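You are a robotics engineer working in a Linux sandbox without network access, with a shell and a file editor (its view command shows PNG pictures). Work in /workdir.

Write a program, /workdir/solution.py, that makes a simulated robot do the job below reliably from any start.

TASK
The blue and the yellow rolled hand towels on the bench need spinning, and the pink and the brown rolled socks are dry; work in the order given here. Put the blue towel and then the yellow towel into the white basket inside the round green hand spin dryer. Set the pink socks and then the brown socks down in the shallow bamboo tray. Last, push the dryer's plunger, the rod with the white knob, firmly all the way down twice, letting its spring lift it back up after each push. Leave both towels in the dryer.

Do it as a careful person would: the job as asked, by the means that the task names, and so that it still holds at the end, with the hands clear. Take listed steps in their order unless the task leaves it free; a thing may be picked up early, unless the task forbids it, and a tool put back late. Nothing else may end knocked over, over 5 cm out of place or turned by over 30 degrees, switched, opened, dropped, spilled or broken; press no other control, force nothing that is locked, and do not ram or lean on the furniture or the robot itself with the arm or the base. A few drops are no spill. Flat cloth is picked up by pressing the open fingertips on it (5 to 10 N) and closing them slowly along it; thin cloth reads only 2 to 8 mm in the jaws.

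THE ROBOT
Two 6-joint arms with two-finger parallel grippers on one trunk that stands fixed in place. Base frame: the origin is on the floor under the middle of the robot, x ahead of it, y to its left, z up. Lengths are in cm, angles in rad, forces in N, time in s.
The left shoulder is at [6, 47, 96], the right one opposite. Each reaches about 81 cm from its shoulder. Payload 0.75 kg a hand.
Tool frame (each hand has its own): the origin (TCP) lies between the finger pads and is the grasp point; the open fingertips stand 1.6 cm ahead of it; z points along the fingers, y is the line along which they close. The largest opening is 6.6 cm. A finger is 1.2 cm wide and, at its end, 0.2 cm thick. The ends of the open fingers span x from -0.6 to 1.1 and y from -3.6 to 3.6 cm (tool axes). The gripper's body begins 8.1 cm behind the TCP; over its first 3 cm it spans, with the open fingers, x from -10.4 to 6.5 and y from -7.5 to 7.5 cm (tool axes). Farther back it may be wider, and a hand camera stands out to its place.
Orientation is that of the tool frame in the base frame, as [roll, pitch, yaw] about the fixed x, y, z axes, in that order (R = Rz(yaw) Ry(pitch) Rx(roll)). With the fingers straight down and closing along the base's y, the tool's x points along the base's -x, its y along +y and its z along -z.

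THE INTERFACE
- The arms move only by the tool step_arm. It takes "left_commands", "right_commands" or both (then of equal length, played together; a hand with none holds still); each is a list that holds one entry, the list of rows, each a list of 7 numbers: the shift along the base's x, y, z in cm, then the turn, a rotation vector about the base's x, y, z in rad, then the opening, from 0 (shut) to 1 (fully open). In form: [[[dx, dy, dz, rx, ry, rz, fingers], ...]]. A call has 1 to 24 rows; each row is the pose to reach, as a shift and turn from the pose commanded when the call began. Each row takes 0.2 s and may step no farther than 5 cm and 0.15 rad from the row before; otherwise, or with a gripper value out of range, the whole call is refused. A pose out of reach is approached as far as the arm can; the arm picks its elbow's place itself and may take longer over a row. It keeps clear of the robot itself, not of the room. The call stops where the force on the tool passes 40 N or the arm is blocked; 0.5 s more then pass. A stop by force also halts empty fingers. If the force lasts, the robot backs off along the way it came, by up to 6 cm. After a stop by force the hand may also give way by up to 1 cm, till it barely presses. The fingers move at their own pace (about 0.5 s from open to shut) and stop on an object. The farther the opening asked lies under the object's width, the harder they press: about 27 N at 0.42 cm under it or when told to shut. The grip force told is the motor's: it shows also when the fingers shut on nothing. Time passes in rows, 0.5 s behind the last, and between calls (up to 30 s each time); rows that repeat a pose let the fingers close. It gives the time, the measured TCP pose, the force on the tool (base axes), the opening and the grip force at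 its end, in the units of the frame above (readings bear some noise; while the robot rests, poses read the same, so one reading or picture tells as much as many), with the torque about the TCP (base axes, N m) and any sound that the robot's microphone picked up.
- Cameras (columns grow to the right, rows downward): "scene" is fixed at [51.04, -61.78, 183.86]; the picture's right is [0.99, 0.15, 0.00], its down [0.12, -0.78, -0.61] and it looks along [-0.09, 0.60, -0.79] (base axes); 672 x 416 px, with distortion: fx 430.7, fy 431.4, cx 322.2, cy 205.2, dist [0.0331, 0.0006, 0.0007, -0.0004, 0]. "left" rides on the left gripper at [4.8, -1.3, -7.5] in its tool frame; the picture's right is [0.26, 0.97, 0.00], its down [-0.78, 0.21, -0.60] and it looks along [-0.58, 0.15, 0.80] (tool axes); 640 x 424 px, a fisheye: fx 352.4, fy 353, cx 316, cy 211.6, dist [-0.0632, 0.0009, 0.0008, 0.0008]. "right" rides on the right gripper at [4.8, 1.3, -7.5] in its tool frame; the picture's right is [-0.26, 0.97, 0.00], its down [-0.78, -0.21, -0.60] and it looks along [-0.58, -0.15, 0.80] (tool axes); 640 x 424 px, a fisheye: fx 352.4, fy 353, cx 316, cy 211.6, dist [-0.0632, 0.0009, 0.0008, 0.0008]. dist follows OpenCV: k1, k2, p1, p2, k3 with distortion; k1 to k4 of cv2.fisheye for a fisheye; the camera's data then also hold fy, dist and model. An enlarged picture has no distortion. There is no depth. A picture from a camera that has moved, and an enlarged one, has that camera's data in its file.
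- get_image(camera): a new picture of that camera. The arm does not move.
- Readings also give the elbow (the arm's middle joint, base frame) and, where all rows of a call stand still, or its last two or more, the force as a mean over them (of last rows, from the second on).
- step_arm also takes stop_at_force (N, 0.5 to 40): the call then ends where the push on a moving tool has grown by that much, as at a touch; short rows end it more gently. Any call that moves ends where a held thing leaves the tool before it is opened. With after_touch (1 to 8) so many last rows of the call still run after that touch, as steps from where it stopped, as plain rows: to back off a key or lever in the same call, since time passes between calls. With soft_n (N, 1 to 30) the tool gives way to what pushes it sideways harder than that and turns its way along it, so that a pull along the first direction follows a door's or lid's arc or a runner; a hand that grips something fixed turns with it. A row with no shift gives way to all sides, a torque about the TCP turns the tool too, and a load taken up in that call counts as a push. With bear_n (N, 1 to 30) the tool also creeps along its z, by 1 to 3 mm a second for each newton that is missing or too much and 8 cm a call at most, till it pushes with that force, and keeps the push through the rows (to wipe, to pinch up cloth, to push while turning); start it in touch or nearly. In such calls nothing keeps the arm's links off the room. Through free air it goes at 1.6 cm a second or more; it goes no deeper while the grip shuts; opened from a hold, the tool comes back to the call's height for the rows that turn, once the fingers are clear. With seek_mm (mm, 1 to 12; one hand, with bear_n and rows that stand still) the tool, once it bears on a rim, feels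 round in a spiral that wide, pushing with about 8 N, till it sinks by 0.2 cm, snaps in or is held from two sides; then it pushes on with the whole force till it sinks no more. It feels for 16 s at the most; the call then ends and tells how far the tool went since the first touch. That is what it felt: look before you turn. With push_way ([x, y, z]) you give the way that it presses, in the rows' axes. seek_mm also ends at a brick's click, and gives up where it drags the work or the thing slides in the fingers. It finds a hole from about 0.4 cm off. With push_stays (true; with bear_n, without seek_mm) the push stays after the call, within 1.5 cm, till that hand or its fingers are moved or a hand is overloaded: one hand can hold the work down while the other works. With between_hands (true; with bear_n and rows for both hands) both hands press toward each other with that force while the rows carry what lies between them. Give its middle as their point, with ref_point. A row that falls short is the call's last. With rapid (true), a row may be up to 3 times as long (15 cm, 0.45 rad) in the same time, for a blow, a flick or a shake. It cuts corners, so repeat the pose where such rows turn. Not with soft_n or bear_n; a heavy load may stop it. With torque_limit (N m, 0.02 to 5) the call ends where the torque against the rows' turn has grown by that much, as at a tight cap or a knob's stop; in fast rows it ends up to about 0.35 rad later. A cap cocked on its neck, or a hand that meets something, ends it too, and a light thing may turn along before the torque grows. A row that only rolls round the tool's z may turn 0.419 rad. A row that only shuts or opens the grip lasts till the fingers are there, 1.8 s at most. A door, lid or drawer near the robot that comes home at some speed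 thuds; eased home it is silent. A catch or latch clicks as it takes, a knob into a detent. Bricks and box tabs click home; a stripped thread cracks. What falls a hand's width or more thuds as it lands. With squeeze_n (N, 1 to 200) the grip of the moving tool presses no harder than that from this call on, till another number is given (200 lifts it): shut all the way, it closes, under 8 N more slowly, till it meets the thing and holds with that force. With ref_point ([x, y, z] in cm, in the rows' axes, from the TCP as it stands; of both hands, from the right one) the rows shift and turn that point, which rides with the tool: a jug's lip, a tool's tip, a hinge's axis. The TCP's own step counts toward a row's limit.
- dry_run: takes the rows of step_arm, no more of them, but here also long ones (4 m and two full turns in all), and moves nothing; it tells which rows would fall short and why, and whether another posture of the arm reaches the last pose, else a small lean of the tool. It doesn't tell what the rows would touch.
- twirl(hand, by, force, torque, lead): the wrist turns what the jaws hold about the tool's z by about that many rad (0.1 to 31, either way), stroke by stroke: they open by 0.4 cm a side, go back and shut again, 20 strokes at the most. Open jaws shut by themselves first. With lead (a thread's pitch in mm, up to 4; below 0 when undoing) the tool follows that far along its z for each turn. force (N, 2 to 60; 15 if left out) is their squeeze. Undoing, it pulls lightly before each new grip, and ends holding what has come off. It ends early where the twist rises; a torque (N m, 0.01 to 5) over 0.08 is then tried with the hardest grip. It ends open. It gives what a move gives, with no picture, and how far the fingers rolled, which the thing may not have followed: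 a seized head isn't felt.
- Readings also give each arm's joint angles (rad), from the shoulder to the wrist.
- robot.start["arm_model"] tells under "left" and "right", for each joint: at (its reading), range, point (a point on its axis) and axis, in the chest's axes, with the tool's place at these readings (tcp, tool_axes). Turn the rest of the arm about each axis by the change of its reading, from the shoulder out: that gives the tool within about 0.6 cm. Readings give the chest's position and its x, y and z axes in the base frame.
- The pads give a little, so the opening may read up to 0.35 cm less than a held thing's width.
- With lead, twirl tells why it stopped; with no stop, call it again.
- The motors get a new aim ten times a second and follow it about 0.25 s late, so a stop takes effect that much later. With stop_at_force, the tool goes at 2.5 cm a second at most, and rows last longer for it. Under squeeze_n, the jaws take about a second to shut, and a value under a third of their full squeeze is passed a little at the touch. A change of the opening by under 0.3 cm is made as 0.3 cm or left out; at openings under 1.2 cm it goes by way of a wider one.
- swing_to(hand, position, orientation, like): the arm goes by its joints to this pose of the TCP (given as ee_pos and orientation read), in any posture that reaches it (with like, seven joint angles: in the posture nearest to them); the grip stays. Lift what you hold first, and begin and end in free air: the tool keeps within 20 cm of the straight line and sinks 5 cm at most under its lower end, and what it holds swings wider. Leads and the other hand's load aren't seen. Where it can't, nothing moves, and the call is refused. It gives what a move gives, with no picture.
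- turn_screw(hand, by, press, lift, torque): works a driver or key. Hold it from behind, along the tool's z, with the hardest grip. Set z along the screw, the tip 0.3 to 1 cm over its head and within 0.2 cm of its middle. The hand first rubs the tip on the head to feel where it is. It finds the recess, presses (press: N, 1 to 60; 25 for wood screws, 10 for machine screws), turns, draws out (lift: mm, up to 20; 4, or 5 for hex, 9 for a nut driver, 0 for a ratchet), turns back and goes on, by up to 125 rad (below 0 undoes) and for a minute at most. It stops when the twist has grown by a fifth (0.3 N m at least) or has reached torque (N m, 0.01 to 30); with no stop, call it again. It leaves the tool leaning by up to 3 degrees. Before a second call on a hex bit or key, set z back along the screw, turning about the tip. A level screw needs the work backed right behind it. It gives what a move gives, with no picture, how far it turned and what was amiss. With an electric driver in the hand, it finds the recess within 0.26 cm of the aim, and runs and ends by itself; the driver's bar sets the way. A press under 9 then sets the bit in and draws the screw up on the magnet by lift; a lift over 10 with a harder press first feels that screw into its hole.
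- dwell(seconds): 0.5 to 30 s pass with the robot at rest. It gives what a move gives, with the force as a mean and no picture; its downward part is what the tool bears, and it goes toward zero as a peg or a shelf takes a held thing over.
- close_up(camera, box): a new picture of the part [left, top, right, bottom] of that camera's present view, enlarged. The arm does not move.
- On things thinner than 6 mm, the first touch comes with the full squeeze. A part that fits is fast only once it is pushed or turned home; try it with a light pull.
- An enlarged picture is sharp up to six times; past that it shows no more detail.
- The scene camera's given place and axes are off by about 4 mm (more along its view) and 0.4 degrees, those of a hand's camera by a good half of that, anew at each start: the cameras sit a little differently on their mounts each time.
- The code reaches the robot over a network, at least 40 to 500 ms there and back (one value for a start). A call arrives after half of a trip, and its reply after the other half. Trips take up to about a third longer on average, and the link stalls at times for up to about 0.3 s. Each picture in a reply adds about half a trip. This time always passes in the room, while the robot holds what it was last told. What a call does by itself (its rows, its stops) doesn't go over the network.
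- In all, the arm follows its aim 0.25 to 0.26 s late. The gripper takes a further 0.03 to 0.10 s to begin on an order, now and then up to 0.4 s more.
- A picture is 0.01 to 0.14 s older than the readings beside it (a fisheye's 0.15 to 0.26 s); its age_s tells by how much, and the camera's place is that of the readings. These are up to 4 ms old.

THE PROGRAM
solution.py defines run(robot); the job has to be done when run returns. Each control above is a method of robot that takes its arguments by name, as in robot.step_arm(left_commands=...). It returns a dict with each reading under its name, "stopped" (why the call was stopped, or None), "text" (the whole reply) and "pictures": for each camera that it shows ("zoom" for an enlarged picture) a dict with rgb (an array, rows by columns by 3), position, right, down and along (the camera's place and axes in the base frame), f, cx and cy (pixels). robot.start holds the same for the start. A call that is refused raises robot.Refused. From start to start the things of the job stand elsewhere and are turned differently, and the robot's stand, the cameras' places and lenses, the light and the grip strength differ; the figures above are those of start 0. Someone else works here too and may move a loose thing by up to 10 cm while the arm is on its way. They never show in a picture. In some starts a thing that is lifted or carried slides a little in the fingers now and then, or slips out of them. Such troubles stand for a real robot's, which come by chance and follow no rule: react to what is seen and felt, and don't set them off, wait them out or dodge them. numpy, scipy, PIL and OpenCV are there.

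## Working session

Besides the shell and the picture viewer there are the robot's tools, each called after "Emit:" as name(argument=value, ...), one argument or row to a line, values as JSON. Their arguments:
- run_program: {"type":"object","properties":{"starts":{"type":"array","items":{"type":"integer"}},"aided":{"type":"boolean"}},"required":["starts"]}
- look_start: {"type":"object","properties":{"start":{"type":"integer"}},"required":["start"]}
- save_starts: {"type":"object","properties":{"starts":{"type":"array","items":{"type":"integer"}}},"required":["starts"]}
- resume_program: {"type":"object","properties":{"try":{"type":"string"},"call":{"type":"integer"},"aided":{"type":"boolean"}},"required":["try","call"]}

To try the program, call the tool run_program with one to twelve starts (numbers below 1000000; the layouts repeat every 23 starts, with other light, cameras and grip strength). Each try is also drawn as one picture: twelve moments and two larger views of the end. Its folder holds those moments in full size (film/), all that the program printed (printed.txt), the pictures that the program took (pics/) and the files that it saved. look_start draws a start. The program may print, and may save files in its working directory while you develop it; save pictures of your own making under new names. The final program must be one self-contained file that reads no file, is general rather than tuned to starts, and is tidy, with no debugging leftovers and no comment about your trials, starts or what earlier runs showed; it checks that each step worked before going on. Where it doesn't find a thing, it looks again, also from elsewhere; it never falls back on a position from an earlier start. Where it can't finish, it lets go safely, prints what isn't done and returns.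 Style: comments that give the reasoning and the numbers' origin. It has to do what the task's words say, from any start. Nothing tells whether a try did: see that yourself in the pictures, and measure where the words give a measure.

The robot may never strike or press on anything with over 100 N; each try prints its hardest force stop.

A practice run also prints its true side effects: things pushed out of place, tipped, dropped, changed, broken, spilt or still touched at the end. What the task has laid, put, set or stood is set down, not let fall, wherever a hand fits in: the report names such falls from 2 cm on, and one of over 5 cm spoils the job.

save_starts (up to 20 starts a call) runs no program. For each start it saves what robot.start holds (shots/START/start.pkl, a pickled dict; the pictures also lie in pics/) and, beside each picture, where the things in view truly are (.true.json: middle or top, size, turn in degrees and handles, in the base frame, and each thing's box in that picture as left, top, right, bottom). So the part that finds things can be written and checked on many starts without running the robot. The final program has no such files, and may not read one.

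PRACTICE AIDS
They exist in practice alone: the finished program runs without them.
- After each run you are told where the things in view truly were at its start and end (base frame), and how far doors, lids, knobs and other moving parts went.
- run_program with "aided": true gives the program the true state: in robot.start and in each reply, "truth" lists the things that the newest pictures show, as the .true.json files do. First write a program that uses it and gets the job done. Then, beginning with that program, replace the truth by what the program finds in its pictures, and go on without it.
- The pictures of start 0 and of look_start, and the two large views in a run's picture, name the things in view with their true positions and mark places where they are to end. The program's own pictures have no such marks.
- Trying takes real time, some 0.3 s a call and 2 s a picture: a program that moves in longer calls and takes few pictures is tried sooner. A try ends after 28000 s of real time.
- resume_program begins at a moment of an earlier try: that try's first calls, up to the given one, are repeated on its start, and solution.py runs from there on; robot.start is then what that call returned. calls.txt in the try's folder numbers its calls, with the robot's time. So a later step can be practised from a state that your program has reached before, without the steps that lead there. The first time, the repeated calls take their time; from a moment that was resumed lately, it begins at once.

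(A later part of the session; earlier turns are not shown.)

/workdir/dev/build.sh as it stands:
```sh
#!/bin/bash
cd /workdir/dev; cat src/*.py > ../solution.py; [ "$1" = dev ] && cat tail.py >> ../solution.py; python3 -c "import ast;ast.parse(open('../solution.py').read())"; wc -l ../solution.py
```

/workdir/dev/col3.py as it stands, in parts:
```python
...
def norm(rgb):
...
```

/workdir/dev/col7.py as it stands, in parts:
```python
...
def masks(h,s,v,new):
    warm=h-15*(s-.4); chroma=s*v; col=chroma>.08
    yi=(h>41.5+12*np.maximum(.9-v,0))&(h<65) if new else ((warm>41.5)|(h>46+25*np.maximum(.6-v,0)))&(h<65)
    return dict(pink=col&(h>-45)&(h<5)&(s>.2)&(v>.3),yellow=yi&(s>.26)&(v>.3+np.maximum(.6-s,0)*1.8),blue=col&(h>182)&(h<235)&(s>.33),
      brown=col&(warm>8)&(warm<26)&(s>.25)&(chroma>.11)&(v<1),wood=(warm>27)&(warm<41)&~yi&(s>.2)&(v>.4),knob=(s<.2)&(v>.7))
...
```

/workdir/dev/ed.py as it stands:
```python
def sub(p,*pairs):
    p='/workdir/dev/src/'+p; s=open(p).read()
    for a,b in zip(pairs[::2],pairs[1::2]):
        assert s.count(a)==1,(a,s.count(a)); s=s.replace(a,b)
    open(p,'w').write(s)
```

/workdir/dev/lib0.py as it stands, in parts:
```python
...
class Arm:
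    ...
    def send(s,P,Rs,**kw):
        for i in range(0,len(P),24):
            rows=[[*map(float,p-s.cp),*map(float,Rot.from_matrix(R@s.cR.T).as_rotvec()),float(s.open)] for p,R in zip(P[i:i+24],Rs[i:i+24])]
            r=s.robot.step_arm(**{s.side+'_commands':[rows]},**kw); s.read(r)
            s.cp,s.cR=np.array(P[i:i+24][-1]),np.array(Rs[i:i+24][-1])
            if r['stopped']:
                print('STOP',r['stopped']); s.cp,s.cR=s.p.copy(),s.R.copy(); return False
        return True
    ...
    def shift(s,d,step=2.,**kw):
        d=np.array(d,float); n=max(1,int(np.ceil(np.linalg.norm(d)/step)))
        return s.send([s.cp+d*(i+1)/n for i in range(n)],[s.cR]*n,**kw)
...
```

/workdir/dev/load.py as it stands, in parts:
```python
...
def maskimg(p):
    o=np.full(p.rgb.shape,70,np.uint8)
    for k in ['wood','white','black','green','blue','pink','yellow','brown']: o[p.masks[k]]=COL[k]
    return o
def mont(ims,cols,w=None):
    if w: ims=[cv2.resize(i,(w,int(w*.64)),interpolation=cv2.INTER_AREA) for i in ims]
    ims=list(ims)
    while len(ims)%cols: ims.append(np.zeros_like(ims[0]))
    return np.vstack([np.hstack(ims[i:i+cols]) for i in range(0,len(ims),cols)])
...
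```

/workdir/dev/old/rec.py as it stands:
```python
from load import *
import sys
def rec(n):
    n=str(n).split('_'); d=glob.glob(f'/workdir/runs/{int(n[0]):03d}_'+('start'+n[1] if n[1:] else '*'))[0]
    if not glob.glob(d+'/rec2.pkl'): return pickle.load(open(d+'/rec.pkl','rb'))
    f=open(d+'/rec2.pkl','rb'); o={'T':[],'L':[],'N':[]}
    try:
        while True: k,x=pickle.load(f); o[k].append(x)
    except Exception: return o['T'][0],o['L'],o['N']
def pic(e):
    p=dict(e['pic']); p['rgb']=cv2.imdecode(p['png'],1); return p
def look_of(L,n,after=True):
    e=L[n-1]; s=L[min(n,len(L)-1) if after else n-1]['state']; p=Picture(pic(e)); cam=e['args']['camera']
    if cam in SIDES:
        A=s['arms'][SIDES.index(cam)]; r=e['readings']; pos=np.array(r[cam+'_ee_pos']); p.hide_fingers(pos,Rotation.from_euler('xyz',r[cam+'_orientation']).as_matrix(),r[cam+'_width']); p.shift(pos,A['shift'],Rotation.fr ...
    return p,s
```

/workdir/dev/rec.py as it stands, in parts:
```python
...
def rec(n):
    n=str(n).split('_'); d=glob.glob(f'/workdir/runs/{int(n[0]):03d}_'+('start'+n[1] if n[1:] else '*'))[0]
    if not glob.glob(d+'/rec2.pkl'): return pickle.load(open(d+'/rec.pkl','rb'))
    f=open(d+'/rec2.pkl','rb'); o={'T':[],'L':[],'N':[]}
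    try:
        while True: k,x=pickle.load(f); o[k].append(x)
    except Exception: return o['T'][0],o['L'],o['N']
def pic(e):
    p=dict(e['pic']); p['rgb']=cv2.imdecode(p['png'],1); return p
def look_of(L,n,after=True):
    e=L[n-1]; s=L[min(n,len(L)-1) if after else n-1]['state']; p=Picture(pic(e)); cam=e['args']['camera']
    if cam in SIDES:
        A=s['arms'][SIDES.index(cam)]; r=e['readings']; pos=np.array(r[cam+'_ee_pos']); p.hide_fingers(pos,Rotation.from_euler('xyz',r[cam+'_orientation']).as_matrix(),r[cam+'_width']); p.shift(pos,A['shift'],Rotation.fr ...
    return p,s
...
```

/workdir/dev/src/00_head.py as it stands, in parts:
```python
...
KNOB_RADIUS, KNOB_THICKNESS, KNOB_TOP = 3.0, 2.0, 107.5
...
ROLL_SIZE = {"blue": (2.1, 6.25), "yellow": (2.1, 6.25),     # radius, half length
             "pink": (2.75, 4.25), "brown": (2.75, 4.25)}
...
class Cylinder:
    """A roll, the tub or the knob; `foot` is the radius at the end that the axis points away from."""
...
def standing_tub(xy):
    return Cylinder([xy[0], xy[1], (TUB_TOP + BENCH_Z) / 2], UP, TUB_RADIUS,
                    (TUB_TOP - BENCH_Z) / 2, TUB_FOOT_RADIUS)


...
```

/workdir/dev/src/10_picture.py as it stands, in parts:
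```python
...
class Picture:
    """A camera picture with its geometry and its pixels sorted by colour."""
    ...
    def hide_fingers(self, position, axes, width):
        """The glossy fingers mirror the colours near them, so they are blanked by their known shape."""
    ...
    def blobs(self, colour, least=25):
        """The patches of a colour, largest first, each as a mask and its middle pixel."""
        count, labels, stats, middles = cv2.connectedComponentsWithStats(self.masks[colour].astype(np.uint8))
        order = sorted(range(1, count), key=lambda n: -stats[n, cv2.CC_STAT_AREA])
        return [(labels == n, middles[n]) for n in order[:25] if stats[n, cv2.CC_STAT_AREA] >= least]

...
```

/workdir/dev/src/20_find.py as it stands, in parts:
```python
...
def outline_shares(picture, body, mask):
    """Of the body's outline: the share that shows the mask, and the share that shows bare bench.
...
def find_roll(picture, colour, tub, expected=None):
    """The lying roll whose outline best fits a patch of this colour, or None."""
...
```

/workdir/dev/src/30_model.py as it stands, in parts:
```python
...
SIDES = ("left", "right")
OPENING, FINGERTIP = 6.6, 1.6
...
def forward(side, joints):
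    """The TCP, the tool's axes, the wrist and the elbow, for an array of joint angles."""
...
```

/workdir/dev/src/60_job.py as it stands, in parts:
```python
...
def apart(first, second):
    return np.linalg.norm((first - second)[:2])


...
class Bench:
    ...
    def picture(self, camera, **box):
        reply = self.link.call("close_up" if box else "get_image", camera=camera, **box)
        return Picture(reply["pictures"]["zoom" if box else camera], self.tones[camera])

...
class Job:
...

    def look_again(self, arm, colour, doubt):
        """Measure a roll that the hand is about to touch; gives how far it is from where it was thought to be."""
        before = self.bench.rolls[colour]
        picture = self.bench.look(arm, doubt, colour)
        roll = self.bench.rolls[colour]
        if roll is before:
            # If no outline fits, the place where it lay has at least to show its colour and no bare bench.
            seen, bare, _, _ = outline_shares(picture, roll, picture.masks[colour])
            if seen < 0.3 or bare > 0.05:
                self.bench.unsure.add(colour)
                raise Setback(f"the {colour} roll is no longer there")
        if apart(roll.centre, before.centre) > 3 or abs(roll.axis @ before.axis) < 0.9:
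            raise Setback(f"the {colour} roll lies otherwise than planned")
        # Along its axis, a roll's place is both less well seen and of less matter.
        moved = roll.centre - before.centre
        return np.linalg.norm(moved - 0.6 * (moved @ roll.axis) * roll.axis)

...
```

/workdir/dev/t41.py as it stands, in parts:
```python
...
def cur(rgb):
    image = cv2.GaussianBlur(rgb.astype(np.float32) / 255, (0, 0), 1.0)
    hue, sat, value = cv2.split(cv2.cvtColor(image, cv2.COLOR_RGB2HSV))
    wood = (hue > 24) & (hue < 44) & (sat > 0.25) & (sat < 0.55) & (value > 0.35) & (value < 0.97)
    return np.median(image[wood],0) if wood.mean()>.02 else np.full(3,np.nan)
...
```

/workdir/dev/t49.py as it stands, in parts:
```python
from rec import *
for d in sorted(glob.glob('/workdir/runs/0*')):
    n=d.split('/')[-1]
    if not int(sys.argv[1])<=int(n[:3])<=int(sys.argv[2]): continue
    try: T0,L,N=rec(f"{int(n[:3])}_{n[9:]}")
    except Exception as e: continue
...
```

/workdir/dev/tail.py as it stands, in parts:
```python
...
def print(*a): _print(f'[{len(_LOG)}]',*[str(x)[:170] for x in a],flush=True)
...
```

View /workdir/dev/a.png

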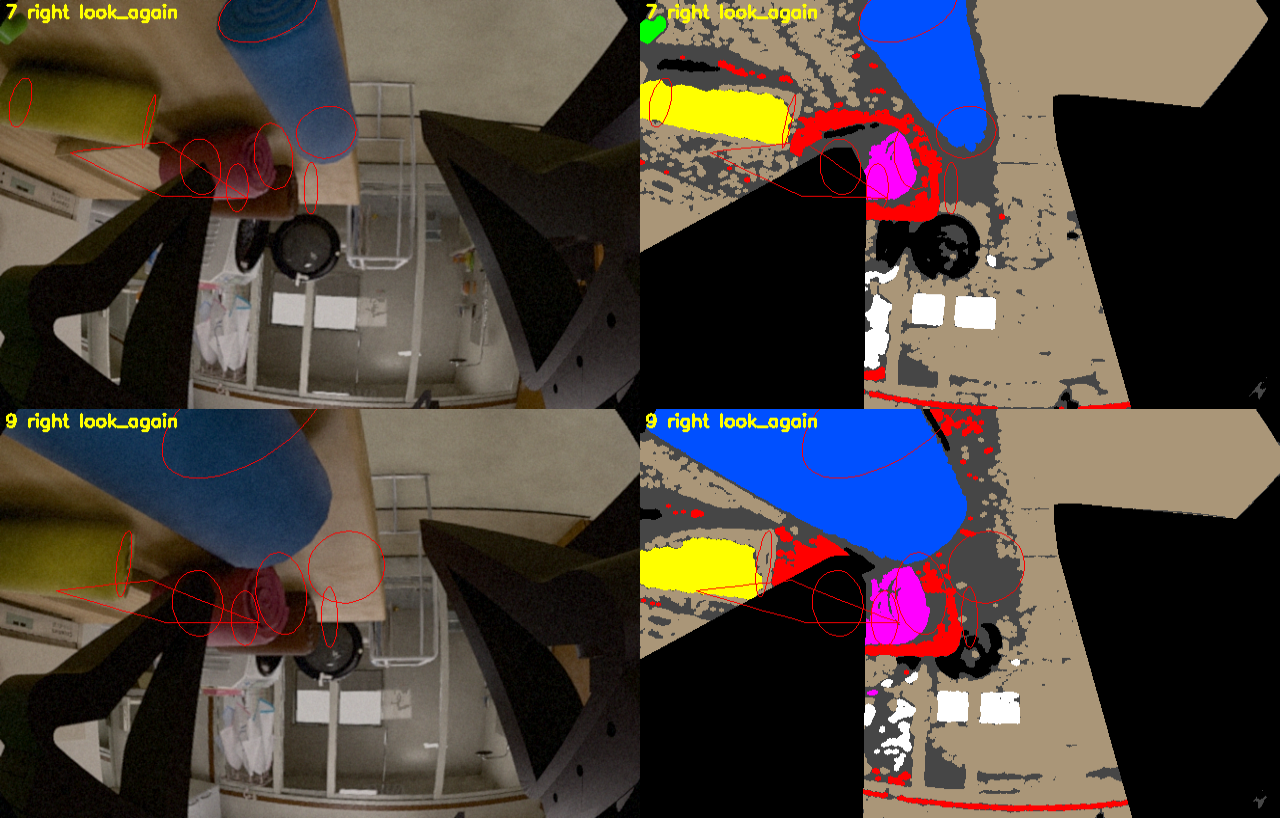

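```bash
cd /workdir/dev; cat > t50.py <<'E'
# look_again calls in which the target's place was not renewed: shares per patch, and the true error
from rec import *
import re
for d in sorted(glob.glob('/workdir/runs/0*')):
    n=d.split('/')[-1]
    if int(n[:3])<int(sys.argv[1]): continue
    try: T0,L,N=rec(f"{int(n[:3])}_{n[9:]}")
    except Exception as e: continue
    tot=0
    for i,e in enumerate(L[:-1]):
        if 'look_again' not in e['stack'] or 'pic' not in e: continue
        tot+=1
        a,b=e['state'],L[i+1]['state']; side=e['args']['camera']; A=a['arms'][SIDES.index(side)]
        tip=A['pose'][0]+A['pose'][1][:,2]*6
        held=[x['colour'] for x in a['arms']]
        c=min((c for c in a['rolls'] if c not in held),key=lambda c:np.linalg.norm(a['rolls'][c][0]-tip))
        if not np.array_equal(a['rolls'][c][0],b['rolls'][c][0]): continue
        p,s=look_of(L,i+1); roll=Cylinder(*a['rolls'][c],*ROLL_SIZE[c])
        tr=next((x['truth'] for x in L[i::-1] if x['truth'] and x['control']=='step_arm'),None)
        tt=[np.array(t.get('middle',t.get('centre',[0,0,0])),float) for t in tr if ('towel' in str(t.get('name','')) or 'sock' in str(t.get('name',''))) and 'cabinet' not in str(t.get('name',''))] if tr else []
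        err=min((np.linalg.norm((t-roll.centre)[:2]) for t in tt),default=-1)
        sh=[np.round(outline_shares(p,roll,m)[:3],2) for m,_ in p.blobs(c,60)[:2]]
        f=find_roll(p,c,standing_tub(a['tub']),roll)
        print(n,i+1,c,f'err{err:.1f}','all',np.round(outline_shares(p,roll,p.masks[c])[:3],2),*sh,'unsure' if c in b['unsure'] else '',f and f'fit d{apart(f.roll.centre,roll.centre):.1f} sh{f.share:.2f} mis{f.misfit:.2f}')
E
python3 -c "
from rec import *
T0,L,N=rec('26_92'); print(L[7]['truth'][0])"; python3 t50.py 15
```

```text
{'name': 'rolled hand towel', 'centre': [45.9, 4.7, 87.1], 'size': [4.2, 12.5, 4.1], 'yaw': 6.0, 'tilt': 0, 'foot_top_z': [85.0, 89.2]}
015_start35 9 blue err5.7 all [0.01 0.81 0.83] [0.01 0.81 0.81] [0.   0.81 1.  ] unsure fit d5.7 sh0.41 mis0.00
015_start65 30 yellow err5.6 all [0.45 0.28 0.28] [0.45 0.28 0.28] unsure fit d7.1 sh0.36 mis0.00
015_start66 52 yellow err0.3 all [0.96 0.02 0.01] [0.96 0.02 0.  ] [0.   0.02 1.  ] unsure fit d0.7 sh0.98 mis0.05
015_start66 58 yellow err0.6 all [0.96 0.03 0.02] [0.96 0.03 0.  ] [0.   0.03 1.  ] unsure fit d0.7 sh1.00 mis0.03
015_start66 64 yellow err0.7 all [0.96 0.04 0.02] [0.96 0.04 0.  ] [0.   0.04 1.  ] unsure fit d0.9 sh0.99 mis0.04
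015_start66 70 yellow err0.7 all [0.92 0.02 0.02] [0.92 0.02 0.  ] [0.   0.02 1.  ] unsure fit d0.3 sh0.93 mis0.03
015_start66 77 yellow err0.6 all [0.86 0.03 0.02] [0.86 0.03 0.  ] [0.   0.03 1.  ] unsure fit d1.2 sh0.95 mis0.03
015_start66 83 yellow err0.6 all [0.94 0.06 0.02] [0.94 0.06 0.  ] [0.   0.06 1.  ] unsure fit d1.2 sh0.99 mis0.04
015_start66 90 yellow err0.5 all [0.87 0.01 0.  ] [0.87 0.01 0.  ] unsure fit d1.1 sh0.92 mis0.05
017_start82 84 pink err6.7 all [0.01 0.94 0.87] [0.01 0.94 0.87] unsure fit d6.1 sh0.54 mis0.01
017_start84 9 blue err6.7 all [0.36 0.47 0.26] [0.36 0.47 0.26] unsure None
017_start85 35 yellow err5.3 all [0.   0.91 0.92] [0.   0.91 0.92] unsure fit d5.4 sh0.47 mis0.00
017_start86 64 yellow err1.3 all [0.99 0.01 0.04] [0.99 0.01 0.04] unsure fit d0.5 sh1.00 mis0.17
017_start86 72 yellow err0.9 all [1.  0.  0.1] [1.  0.  0.1] unsure fit d1.0 sh0.99 mis0.23
017_start86 80 yellow err0.9 all [1.   0.   0.09] [1.   0.   0.09] unsure fit d0.7 sh1.00 mis0.21
017_start86 88 yellow err0.9 all [1.   0.   0.08] [1.   0.   0.08] unsure fit d0.5 sh0.99 mis0.20
017_start87 70 pink err8.4 all [0. 1. 1.] [0. 1. 1.] unsure fit d8.0 sh0.53 mis0.01
019_start76 9 blue err6.4 all [0.   0.85 1.  ] [0.   0.85 1.  ] unsure fit d7.8 sh0.34 mis0.01
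026_start76 27 blue err0.8 all [0.73 0.   0.  ] [0.73 0.   0.  ]  None
026_start80 54 blue err2.9 all [0.73 0.   0.  ] [0.73 0.   0.  ]  None
026_start85 30 blue err1.5 all [0.59 0.   0.  ] [0.59 0.   0.  ]  None
026_start86 28 blue err1.1 all [0.79 0.   0.  ] [0.79 0.   0.  ]  fit d4.5 sh0.29 mis0.10
026_start86 48 blue err1.2 all [0.81 0.   0.  ] [0.81 0.   0.  ]  fit d4.9 sh1.00 mis0.87
026_start86 84 yellow err1.1 all [0.77 0.01 0.07] [0.77 0.01 0.1 ] [0.   0.01 1.  ] unsure fit d0.5 sh0.86 mis0.15
026_start92 9 blue err8.2 all [0.52 0.02 0.37] [0.52 0.02 0.37]  fit d7.2 sh0.40 mis0.01
026_start92 60 blue err1.2 all [0.68 0.   0.  ] [0.66 0.   0.  ] [0.01 0.   0.  ]  None
```

```bash
cd /workdir/dev; cat load.py; cat > t51.py <<'E'
# t51.py RUN colour calls : masks with the running tones, as in the run
from rec import *
import load
T0,L,N=rec(sys.argv[1]); c=sys.argv[2]; calls=list(map(int,sys.argv[3:])); tones={k:[] for k in ('scene','left','right')}; ims=[]
for e in L[:max(calls)]:
    if 'pic' not in e: continue
    cam=e['args']['camera']; p=Picture(pic(e),tones[cam])
    if e['n'] in calls:
        s=L[e['n']]['state']; A=s['arms'][SIDES.index(cam)]; r=e['readings']; pos=np.array(r[cam+'_ee_pos']); p.hide_fingers(pos,Rotation.from_euler('xyz',r[cam+'_orientation']).as_matrix(),r[cam+'_width']); p.shift(pos,A['shift'],Rotation.from_matrix(A['twist']).as_rotvec())
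        roll=Cylinder(*e['state']['rolls'][c],*ROLL_SIZE[c]); f=find_roll(p,c,standing_tub(s['tub']),roll)
        print(e['n'],np.round(tones[cam][-1],3),np.round(np.median(tones[cam],0),3),len(tones[cam]),np.round(outline_shares(p,roll,p.masks[c]),2),f and (f.share,f.misfit))
        ims+=[p.rgb[...,::-1].copy(),maskimg(p)]
cv2.imwrite('a.png',mont(ims,2,640))
E
python3 t51.py 26_86 yellow 84 92
```

```text
import glob,pickle,json,numpy as np,cv2
src=''.join(open(f).read() for f in sorted(glob.glob('/workdir/dev/src/*.py')))
exec(compile(src,'src','exec'))
Picture.__init__.__defaults__=(None,)
_cm=colour_masks
colour_masks=lambda rgb,tones=None:_cm(rgb,[] if tones is None else tones)
np.set_printoptions(precision=2,suppress=True,linewidth=200)
COL=dict(green=(0,255,0),blue=(255,80,0),pink=(255,0,255),yellow=(0,255,255),brown=(0,0,255),white=(255,255,255),black=(0,0,0),wood=(120,150,170))
def maskimg(p):
    o=np.full(p.rgb.shape,70,np.uint8)
    for k in ['wood','white','black','green','blue','pink','yellow','brown']: o[p.masks[k]]=COL[k]
    return o
def mont(ims,cols,w=None):
    if w: ims=[cv2.resize(i,(w,int(w*.64)),interpolation=cv2.INTER_AREA) for i in ims]
    ims=list(ims)
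    while len(ims)%cols: ims.append(np.zeros_like(ims[0]))
    return np.vstack([np.hstack(ims[i:i+cols]) for i in range(0,len(ims),cols)])
def start(i): return pickle.load(open(f'/workdir/shots/{i}/start.pkl','rb'))
_T=None
def truth(i):
    T=[]
    for j in (i%23,i%23+23):
        for c in ('scene','left','right'):
            try: t=json.load(open(f'/workdir/shots/{j}/pics/000_{c}.true.json'))['things']
            except: continue
            if sum(x['name'].startswith('rolled') for x in t)==4 and not T: T=t
    tw=[t for t in T if t['name']=='rolled hand towel']; so=[t for t in T if t['name']=='rolled sock pair']
    o={k:lying_roll(k,t['centre'],np.radians(t['yaw']+90)) for k,t in zip(['blue','yellow','pink','brown'],tw+so)}
    d=[t for t in T if t['name']=='hand spin dryer'][0]; k=np.array([t for t in T if t['name']=='spinner plunger'][0]['centre'])
    o['tub']=standing_tub(np.array(d['centre'])-1.3*heading(np.radians(d['yaw']))); o['knob']=raised_knob(k)
    o['tray']=np.array([t for t in T if t['name']=='bamboo tray'][0]['top'])
    return o
84 [0.69 0.79 0.57] [0.69 0.82 0.61] 11 [0.64 0.14 0.   0.98] None
92 [0.71 0.79 0.55] [0.7  0.79 0.58] 13 [0.81 0.   0.06 0.97] (np.float64(0.8016877637130801), np.float64(0.11548742745782646))
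```

View /workdir/dev/a.png

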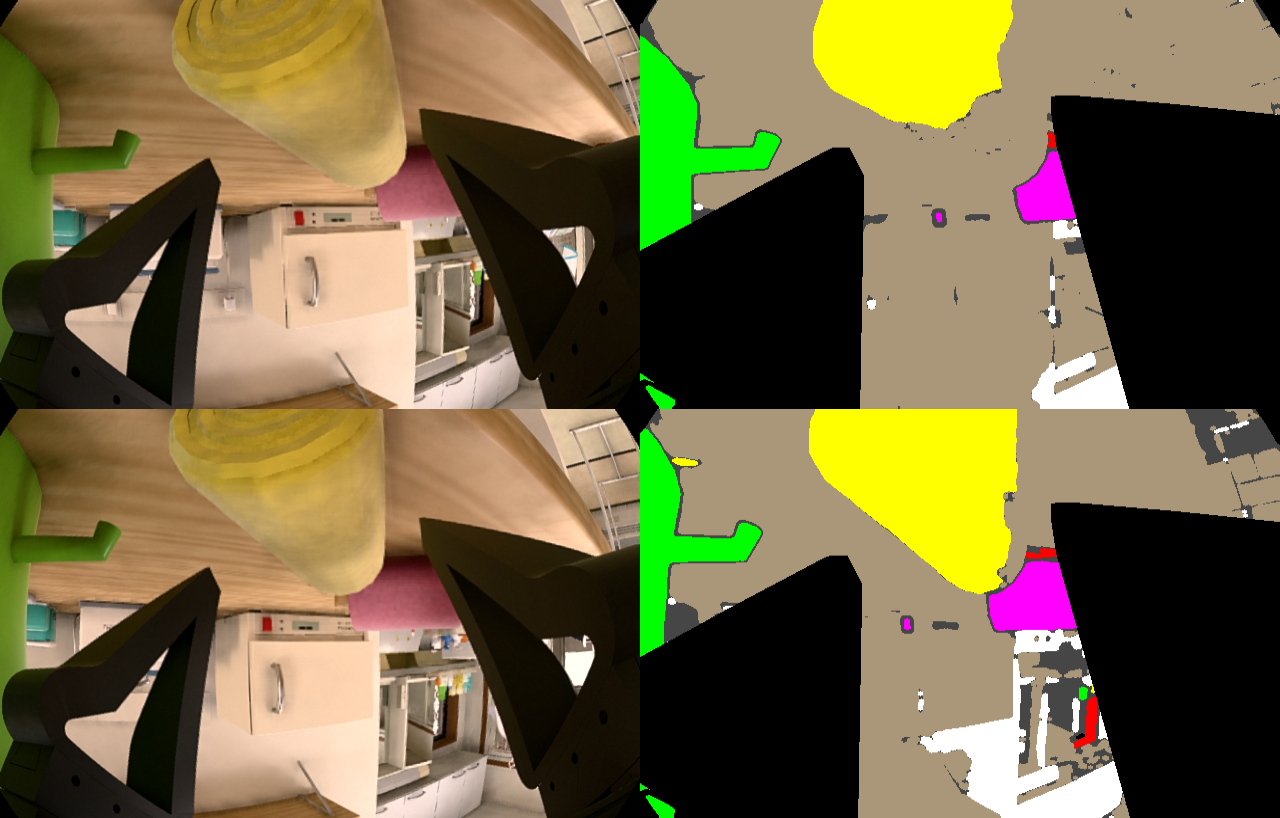

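```bash
cd /workdir/dev; cp -r src src_v7; cat > e.py <<'E'
from ed import sub
sub('60_job.py','''            # If no outline fits, the place where it lay has at least to show its colour and no bare bench.
            seen, bare, _, _ = outline_shares(picture, roll, picture.masks[colour])
            if seen < 0.3 or bare > 0.05:
''','''            # If no outline fits, a patch of its colour has at least to cover the place where it lay and end there.
            # A fifth of a roll's length is what a grasp can stand.
            shares = [outline_shares(picture, roll, patch) for patch, _ in picture.blobs(colour)[:3]]
            if not any(seen > 0.3 and max(bare, spill) < 0.2 for seen, bare, spill, _ in shares):
''')
E
python3 e.py; ./build.sh; awk 'length>120{print FILENAME":"FNR": "length}' src/*.py; python3 -m pyflakes ../solution.py 2>&1 | head; python3 t33.py 26; python3 t47.py 26_92 26_85
```

```text
1765 ../solution.py
src/20_find.py:117: 124
src/40_plan.py:121: 131
src/40_plan.py:144: 125
src/40_plan.py:168: 125
src/40_plan.py:170: 124
src/40_plan.py:205: 126
src/60_job.py:293: 121
src/60_job.py:317: 124
src/60_job.py:351: 123
src/60_job.py:435: 129
src/60_job.py:561: 121
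python3.13: No module named pyflakes
26_76 r e1.39 free 20,10 | 1.1:15/22 4.1:21/25 4.9:24/26 5.8:25/26 6.3:26/28 6.8:27/28 7.0:31/32 STOP
26_80 r e1.28 free 2,8 | 4.7:24/26 5.6:27/28 6.2:28/28 6.6:29/30 6.9:32/33 6.9:38/39
26_85 r e1.35 free 22,10 | 3.5:20/25 4.1:20/24 4.9:22/25 5.7:23/25 6.4:25/26 6.6:26/26 6.9:26/26 7.3:28/28 7.6:28/28 7.8:33/33 STOP
26_86 r e1.20 free 4,8 | 4.8:24/26 5.6:24/25 6.4:26/27 6.6:26/27 6.9:30/30 6.9:35/36 6.9:39/39
26_92 r e1.42 free -20,-12 | 4.4:19/20 5.2:22/23 6.1:23/23 6.4:23/23 6.6:29/30 6.6:34/34 6.6:36/37
26_92
  114 travel rows 19 dt 7.3 depth -0.0 rpm 0 z [92.1, 92.1] Fz -3
  116 set_fing rows 1 dt 3.3 depth -0.0 rpm 0 z [92.1, 92.1] Fz -1
  117 move_to rows 5 dt 1.7 depth -0.0 rpm 0 z [92.1, 92.1] Fz 10
  118 move_to rows 2 dt 1.1 depth -0.0 rpm 0 z [92.1, 92.1] Fz -12
  119 press_do rows 23 dt 5.3 depth 4.8 rpm 250 z [92.2, 92.1] Fz 19
  120 press_do rows 4 dt 1.4 depth 5.6 rpm 311 z [92.2, 92.1] Fz 22
  121 press_do rows 4 dt 1.5 depth 6.5 rpm 282 z [92.2, 92.1] Fz 23
  122 press_do rows 2 dt 1.1 depth 6.8 rpm 257 z [92.2, 92.1] Fz 23
  123 press_do rows 2 dt 1.1 depth 7.0 rpm 182 z [92.2, 92.1] Fz 29
  124 press_do rows 2 dt 1.1 depth 7.0 rpm 122 z [92.2, 92.1] Fz 34
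  125 press_do rows 5 dt 1.7 depth 7.0 rpm 69 z [92.2, 92.1] Fz 36
  126 move_to rows 12 dt 3.0 depth -0.0 rpm 19 z [92.2, 92.1] Fz -14
  127 move_to rows 3 dt 1.5 depth -0.0 rpm 0 z [92.2, 92.1] Fz 10
  128 set_fing rows 1 dt 1.3 depth -0.0 rpm 0 z [92.2, 92.1] Fz 9
  130 set_fing rows 1 dt 3.3 depth -0.0 rpm 0 z [92.2, 92.1] Fz 5
  131 move_to rows 4 dt 1.5 depth -0.0 rpm 0 z [92.2, 92.1] Fz 9
  132 press_do rows 23 dt 5.3 depth 3.9 rpm 210 z [92.1, 92.1] Fz 18
  133 press_do rows 4 dt 1.5 depth 4.6 rpm 296 z [92.1, 92.2] Fz 20
  134 press_do rows 4 dt 1.5 depth 5.4 rpm 283 z [92.1, 92.2] Fz 20
  135 press_do rows 4 dt 1.5 depth 6.3 rpm 268 z [92.1, 92.1] Fz 23
  136 press_do rows 2 dt 1.1 depth 6.7 rpm 248 z [92.1, 92.1] Fz 23
  137 press_do rows 2 dt 1.0 depth 6.9 rpm 188 z [92.1, 92.1] Fz 23
  138 press_do rows 2 dt 1.1 depth 7.0 rpm 115 z [92.1, 92.1] Fz 32
  139 press_do rows 4 dt 1.5 depth 7.0 rpm 68 z [92.1, 92.1] Fz 36
  140 move_to rows 12 dt 3.1 depth -0.0 rpm 19 z [92.1, 92.1] Fz -15
  141 move_to rows 3 dt 1.3 depth -0.0 rpm 0 z [92.1, 92.1] Fz 15
  142 set_fing rows 1 dt 1.3 depth -0.0 rpm 0 z [92.1, 92.1] Fz 8
26_85
  89 travel rows 9 dt 4.6 depth -0.0 rpm 0 z [92.1, 92.1] Fz -8
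  91 set_fing rows 1 dt 2.9 depth -0.0 rpm 0 z [92.1, 92.1] Fz 5
  92 move_to rows 4 dt 1.4 depth -0.0 rpm 0 z [92.1, 92.1] Fz 10
  93 press_do rows 23 dt 5.2 depth 2.8 rpm 138 z [92.1, 92.1] Fz 20
  94 press_do rows 4 dt 1.4 depth 3.4 rpm 296 z [92.1, 92.1] Fz 20
  95 press_do rows 4 dt 1.4 depth 4.1 rpm 297 z [92.1, 92.1] Fz 22
  96 press_do rows 4 dt 1.4 depth 5.0 rpm 310 z [92.1, 92.1] Fz 23
  97 press_do rows 3 dt 1.2 depth 5.7 rpm 297 z [92.1, 92.1] Fz 25
  98 press_do rows 2 dt 1.0 depth 5.9 rpm 235 z [92.1, 92.1] Fz 26
  99 press_do rows 2 dt 1.0 depth 6.2 rpm 168 z [92.1, 92.1] Fz 26
  100 press_do rows 2 dt 1.0 depth 6.5 rpm 125 z [92.1, 92.1] Fz 28
  101 press_do rows 2 dt 1.0 depth 6.9 rpm 128 z [92.1, 92.1] Fz 28
  102 press_do rows 2 dt 1.0 depth 7.0 rpm 85 z [92.1, 92.1] Fz 33
  103 press_do rows 4 dt 1.7 depth 4.9 rpm 45 z [92.1, 92.1] Fz 9
  104 move_to rows 9 dt 2.4 depth -0.0 rpm 11 z [92.1, 92.1] Fz -14
  105 move_to rows 4 dt 1.4 depth -0.0 rpm 0 z [92.1, 92.1] Fz -5
  106 set_fing rows 1 dt 1.2 depth -0.0 rpm 0 z [92.1, 92.1] Fz 9
  108 set_fing rows 1 dt 2.9 depth -0.0 rpm 0 z [92.1, 92.1] Fz 12
  109 move_to rows 5 dt 1.6 depth -0.0 rpm 0 z [92.1, 92.1] Fz 11
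  110 press_do rows 22 dt 5.0 depth 2.8 rpm 153 z [92.1, 92.1] Fz 19
  111 press_do rows 4 dt 1.4 depth 3.3 rpm 279 z [92.1, 92.2] Fz 20
  112 press_do rows 4 dt 1.4 depth 4.2 rpm 305 z [92.2, 92.2] Fz 23
  113 press_do rows 4 dt 1.4 depth 4.9 rpm 311 z [92.2, 92.2] Fz 24
  114 press_do rows 3 dt 1.2 depth 5.6 rpm 288 z [92.2, 92.2] Fz 25
  115 press_do rows 2 dt 1.0 depth 5.9 rpm 252 z [92.2, 92.2] Fz 26
  116 press_do rows 2 dt 1.0 depth 6.1 rpm 179 z [92.2, 92.2] Fz 26
  117 press_do rows 2 dt 1.0 depth 6.5 rpm 124 z [92.1, 92.2] Fz 28
  118 press_do rows 2 dt 1.0 depth 6.8 rpm 82 z [92.1, 92.1] Fz 29
  119 press_do rows 2 dt 1.0 depth 7.0 rpm 52 z [92.1, 92.1] Fz 33
  120 press_do rows 4 dt 1.4 depth 7.0 rpm 26 z [92.1, 92.1] Fz 40
  121 move_to rows 12 dt 3.1 depth -0.0 rpm 3 z [92.1, 92.1] Fz -14
  122 move_to rows 5 dt 1.6 depth -0.0 rpm 0 z [92.1, 92.1] Fz -9
  123 set_fing rows 1 dt 1.2 depth -0.0 rpm 0 z [92.1, 92.1] Fz -10
```

```bash
cd /workdir/dev; cat t47.py t33.py; cat > t52.py <<'E'
# every push: true depth reached, offset read-true, smallest two-step progress (read) while truly short of the stop
from rec import *
for d in sorted(glob.glob('/workdir/runs/0*')):
    n=d.split('/')[-1]
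    if int(n[:3])<int(sys.argv[1]): continue
    try: T0,L,N=rec(f"{int(n[:3])}_{n[9:]}")
    except Exception as e: continue
    P=[];cur=[]
    for e in L:
        if 'press_down' in e['stack'] and e['truth']:
            sd='left' if 'left_commands' in e['args'] else 'right'; r=e['readings']
            t=[t for t in e['truth'] if t['name']=='spinner plunger']
            if not t: continue
            t=t[0]; v=[v for k,v in t.items() if 'slid' in k or k in('joint','value','q')]
            cur.append((KNOB_TOP+FINGERTIP-forward(sd,np.delete(r[sd+'_joint angles'],2)*[1,1,1,1,1,1])[0][2],105.5-t['centre'][2],np.linalg.norm(r[sd+'_wrist_force']),bool(e['stopped'])))
        elif cur: P.append(np.array(cur)); cur=[]
    o=[]
    for p in P:
        k=[i for i in range(2,len(p)) if p[i,1]<6.8 and not p[i,3]]
        pr=min([(p[i,0]-p[i-2,0],p[i,2]-p[i-2,2]) for i in k],default=(9,0))
        o.append(f"max{p[:,1].max():.1f} off{np.median(p[:,0]-p[:,1]):+.1f} prog{pr[0]:.2f}/{pr[1]:+.0f}N end{p[-1,2]:.0f}/{p[-1,2]-p[max(len(p)-3,0),2]:+.0f}N{' STOP' if p[-1,3] else ''}{' early' if p[:-1,3].any() else ''}")
    if o: print(n,' | '.join(o))
E
python3 t52.py 18
```

```text
from rec import *
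for R in sys.argv[1:]:
    T0,L,N=rec(R); last=None; print(R)
    for e in L:
        if not ('pump' in e['stack'] or 'push_down' in e['stack']) or not e['truth']: continue
        b=[t['now'] for t in e['truth'] if t['name'].endswith('basket')]; p=[t['now'] for t in e['truth'] if t['name'].endswith('plunger')]
        Z=[t['centre'][2] for t in e['truth'] if t['name']=='rolled hand towel']; t=e['readings']['t']
        if b and p and (not last or t-last[0]>.3):
            if last: print(f"  {e['n']} {e['stack'][-1][:8]} rows {e['args'].get('right_commands')} dt {t-last[0]:.1f} depth {p[0]:.1f} rpm {(b[0]-last[1])/(t-last[0])/6:.0f} z {Z} Fz {e['readings']['right_wrist_force'][2]:.0f}")
            last=t,b[0]
from rec import *
import os
ds=[d for d in sorted(glob.glob('/workdir/runs/0*')) if int(d.split('/')[-1][:3])>=int(sys.argv[1]) and os.path.exists(d+'/rec2.pkl')]
for d in ds:
    name=d.split('/')[-1]; run=f"{int(name[:3])}_{name.split('start')[1]}"; T0,L,N=rec(run); o=run+' '; k=0
    for i,e in enumerate(L):
        if e['stack'][-1]=='press_down':
            sd='left' if 'left_commands' in e['args'] else 'right'; r=e['readings']
            if L[i-1]['stack'][-1]!='press_down':
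                k+=1
                if k==2: break
                f=L[i-1]['readings'][sd+'_wrist_force']; o+=f"{sd[0]} e{r[sd+'_joint angles'][3]:.2f} free {f[0]:.0f},{f[2]:.0f} |"
            f=r[sd+'_wrist_force']; o+=f" {109.1-r[sd+'_ee_pos'][2]:.1f}:{f[2]:.0f}/{np.linalg.norm(f):.0f}" if not e['stopped'] else ' STOP'
    print(o)
018_start73 max6.8 off-0.2 prog0.94/+3N end18/-16N STOP | max6.9 off-0.2 prog1.51/+6N end18/-16N STOP
018_start79 max7.0 off-0.2 prog1.33/+2N end32/+6N | max7.0 off-0.2 prog1.11/+0N end38/+9N
018_start83 max7.0 off+0.1 prog1.07/+2N end15/-17N STOP | max7.0 off+0.1 prog0.99/-0N end14/-17N STOP
018_start86 max7.0 off-0.3 prog0.94/-0N end40/+13N | max7.0 off-0.2 prog1.33/+0N end37/+8N
018_start88 max7.0 off-0.1 prog1.25/+2N end17/-17N STOP | max6.9 off-0.1 prog1.37/+3N end18/-17N STOP
018_start90 max7.0 off-0.3 prog1.31/+3N end37/+11N | max7.0 off-0.3 prog1.33/+3N end39/+12N
018_start91 max7.0 off-0.1 prog1.05/-2N end40/+13N | max7.0 off-0.1 prog1.05/-0N end40/+14N
018_start92 max7.0 off-0.3 prog1.17/+1N end38/+12N | max7.0 off-0.3 prog1.30/-0N end38/+7N
018_start93 max7.0 off+0.1 prog0.75/+1N end35/+11N | max7.0 off+0.1 prog0.83/+1N end35/+11N
019_start71 max7.0 off-0.1 prog0.82/+2N end14/-14N STOP | max7.0 off-0.0 prog1.39/+2N end13/-14N STOP
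019_start76 max7.0 off-0.1 prog0.83/+2N end13/-15N STOP | max7.0 off-0.1 prog0.71/+0N end14/-14N STOP
019_start85 max7.0 off+0.3 prog0.77/+2N end36/+8N | max7.0 off+0.4 prog0.76/+2N end15/-13N STOP
021_start76 max7.0 off+0.1 prog0.92/+1N end13/-14N STOP | max7.0 off+0.1 prog0.80/+2N end14/-14N STOP
022_start71 max7.0 off-0.0 prog0.77/+1N end14/-14N STOP | max7.0 off-0.1 prog0.88/+3N end15/-13N STOP
023_start85 max7.0 off+0.3 prog0.78/+2N end36/+8N | max7.0 off+0.4 prog0.74/+1N end39/+8N
024_start76 max7.0 off-0.0 prog0.84/+3N end14/-14N STOP | max7.0 off+0.1 prog0.71/+3N end13/-18N STOP
025_start71 max7.0 off-0.1 prog0.76/+2N end14/-14N STOP | max7.0 off-0.1 prog0.76/+0N end14/-13N STOP
026_start76 max7.0 off-0.0 prog0.92/+1N end14/-14N STOP | max7.0 off-0.0 prog1.09/+3N end10/-19N STOP
026_start80 max7.0 off-0.1 prog1.00/+1N end39/+9N | max7.0 off-0.2 prog1.10/+2N end15/-15N STOP
026_start85 max7.0 off+0.7 prog0.51/+0N end13/-15N STOP | max7.0 off+0.7 prog0.54/+1N end40/+10N
026_start86 max7.0 off-0.1 prog0.94/+2N end39/+9N | max7.0 off-0.1 prog0.88/+1N end38/+8N
026_start92 max7.0 off-0.4 prog1.19/+1N end37/+7N | max7.0 off-0.4 prog1.32/+1N end37/+13N
```

```bash
cd /workdir/dev; cat > t53.py <<'E'
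# force reading short of the stop (true depth 5.3..6.8), per start
from rec import *
R={}
for d in sorted(glob.glob('/workdir/runs/0*')):
    n=d.split('/')[-1]
    if int(n[:3])<10: continue
    try: T0,L,N=rec(f"{int(n[:3])}_{n[9:]}")
    except Exception as e: continue
    for e in L:
        if 'push_down' in e['stack'] and e['truth'] and not e['stopped']:
            sd='left' if 'left_commands' in e['args'] else 'right'; r=e['readings']
            t=[t['now'] for t in e['truth'] if t['name']=='spinner plunger']
            if t and 4.5<t[0]<6.85: R.setdefault(int(n[9:]),[]).append(np.linalg.norm(r[sd+'_wrist_force'])+(7-t[0])*1.5)
print(sorted((round(float(np.median(v))),k) for k,v in R.items()))
E
python3 t53.py; python3 t47.py 18_73
```

```text
[(23, 25), (23, 61), (23, 77), (24, 21), (25, 24), (25, 29), (25, 32), (25, 70), (25, 87), (25, 93), (26, 20), (26, 22), (26, 84), (26, 89), (26, 90), (26, 92), (27, 35), (27, 60), (27, 79), (27, 91), (28, 53), (28, 64), (28, 65), (28, 76), (28, 82), (28, 85), (28, 86), (29, 10), (29, 17), (29, 50), (29, 71), (29, 74), (29, 81), (30, 0), (30, 11), (30, 54), (30, 75), (31, 51), (31, 72), (31, 78), (31, 80), (32, 83), (33, 16), (34, 5), (34, 30), (34, 73), (35, 13), (35, 26), (35, 88)]
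18_73
  103 travel rows None dt 5.6 depth -0.0 rpm 0 z [92.1, 92.1] Fz -1
  104 travel rows 12 dt 3.0 depth -0.0 rpm 0 z [92.1, 92.1] Fz -10
  106 set_fing rows 1 dt 4.4 depth -0.0 rpm 0 z [92.1, 92.1] Fz -2
  107 move_to rows 4 dt 1.3 depth -0.0 rpm 0 z [92.1, 92.1] Fz 10
  108 press_do rows 13 dt 3.2 depth 4.1 rpm 225 z [92.1, 92.1] Fz 26
  109 press_do rows 3 dt 1.2 depth 5.0 rpm 337 z [92.1, 92.1] Fz 30
  110 press_do rows 5 dt 1.5 depth 5.9 rpm 313 z [92.1, 92.1] Fz 31
  111 press_do rows 4 dt 1.4 depth 6.5 rpm 205 z [92.1, 92.1] Fz 33
  112 press_do rows 4 dt 1.4 depth 6.8 rpm 127 z [92.1, 92.1] Fz 35
  113 press_do rows 7 dt 1.8 depth 5.8 rpm 69 z [92.1, 92.1] Fz 15
  114 move_to rows 9 dt 2.4 depth -0.0 rpm 20 z [92.1, 92.1] Fz -12
  115 move_to rows 3 dt 1.2 depth -0.0 rpm 1 z [92.1, 92.1] Fz -10
  116 set_fing rows 1 dt 1.1 depth -0.0 rpm 0 z [92.1, 92.1] Fz -7
  118 set_fing rows 1 dt 4.3 depth -0.0 rpm 0 z [92.1, 92.1] Fz -7
  119 move_to rows 4 dt 1.4 depth -0.0 rpm 0 z [92.1, 92.1] Fz 9
  120 press_do rows 12 dt 2.9 depth 4.0 rpm 237 z [92.1, 92.2] Fz 25
  121 press_do rows 3 dt 1.2 depth 5.0 rpm 342 z [92.1, 92.2] Fz 28
  122 press_do rows 4 dt 1.3 depth 6.0 rpm 335 z [92.1, 92.2] Fz 31
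  123 press_do rows 4 dt 1.4 depth 6.5 rpm 254 z [92.1, 92.2] Fz 34
  124 press_do rows 7 dt 2.0 depth 6.9 rpm 147 z [92.1, 92.2] Fz 34
  125 press_do rows 6 dt 1.5 depth 5.8 rpm 74 z [92.1, 92.2] Fz 16
  126 move_to rows 9 dt 2.3 depth -0.0 rpm 28 z [92.1, 92.1] Fz -12
  127 move_to rows 3 dt 1.2 depth -0.0 rpm 3 z [92.1, 92.1] Fz -9
  128 set_fing rows 1 dt 1.2 depth -0.0 rpm 0 z [92.1, 92.1] Fz -3
```

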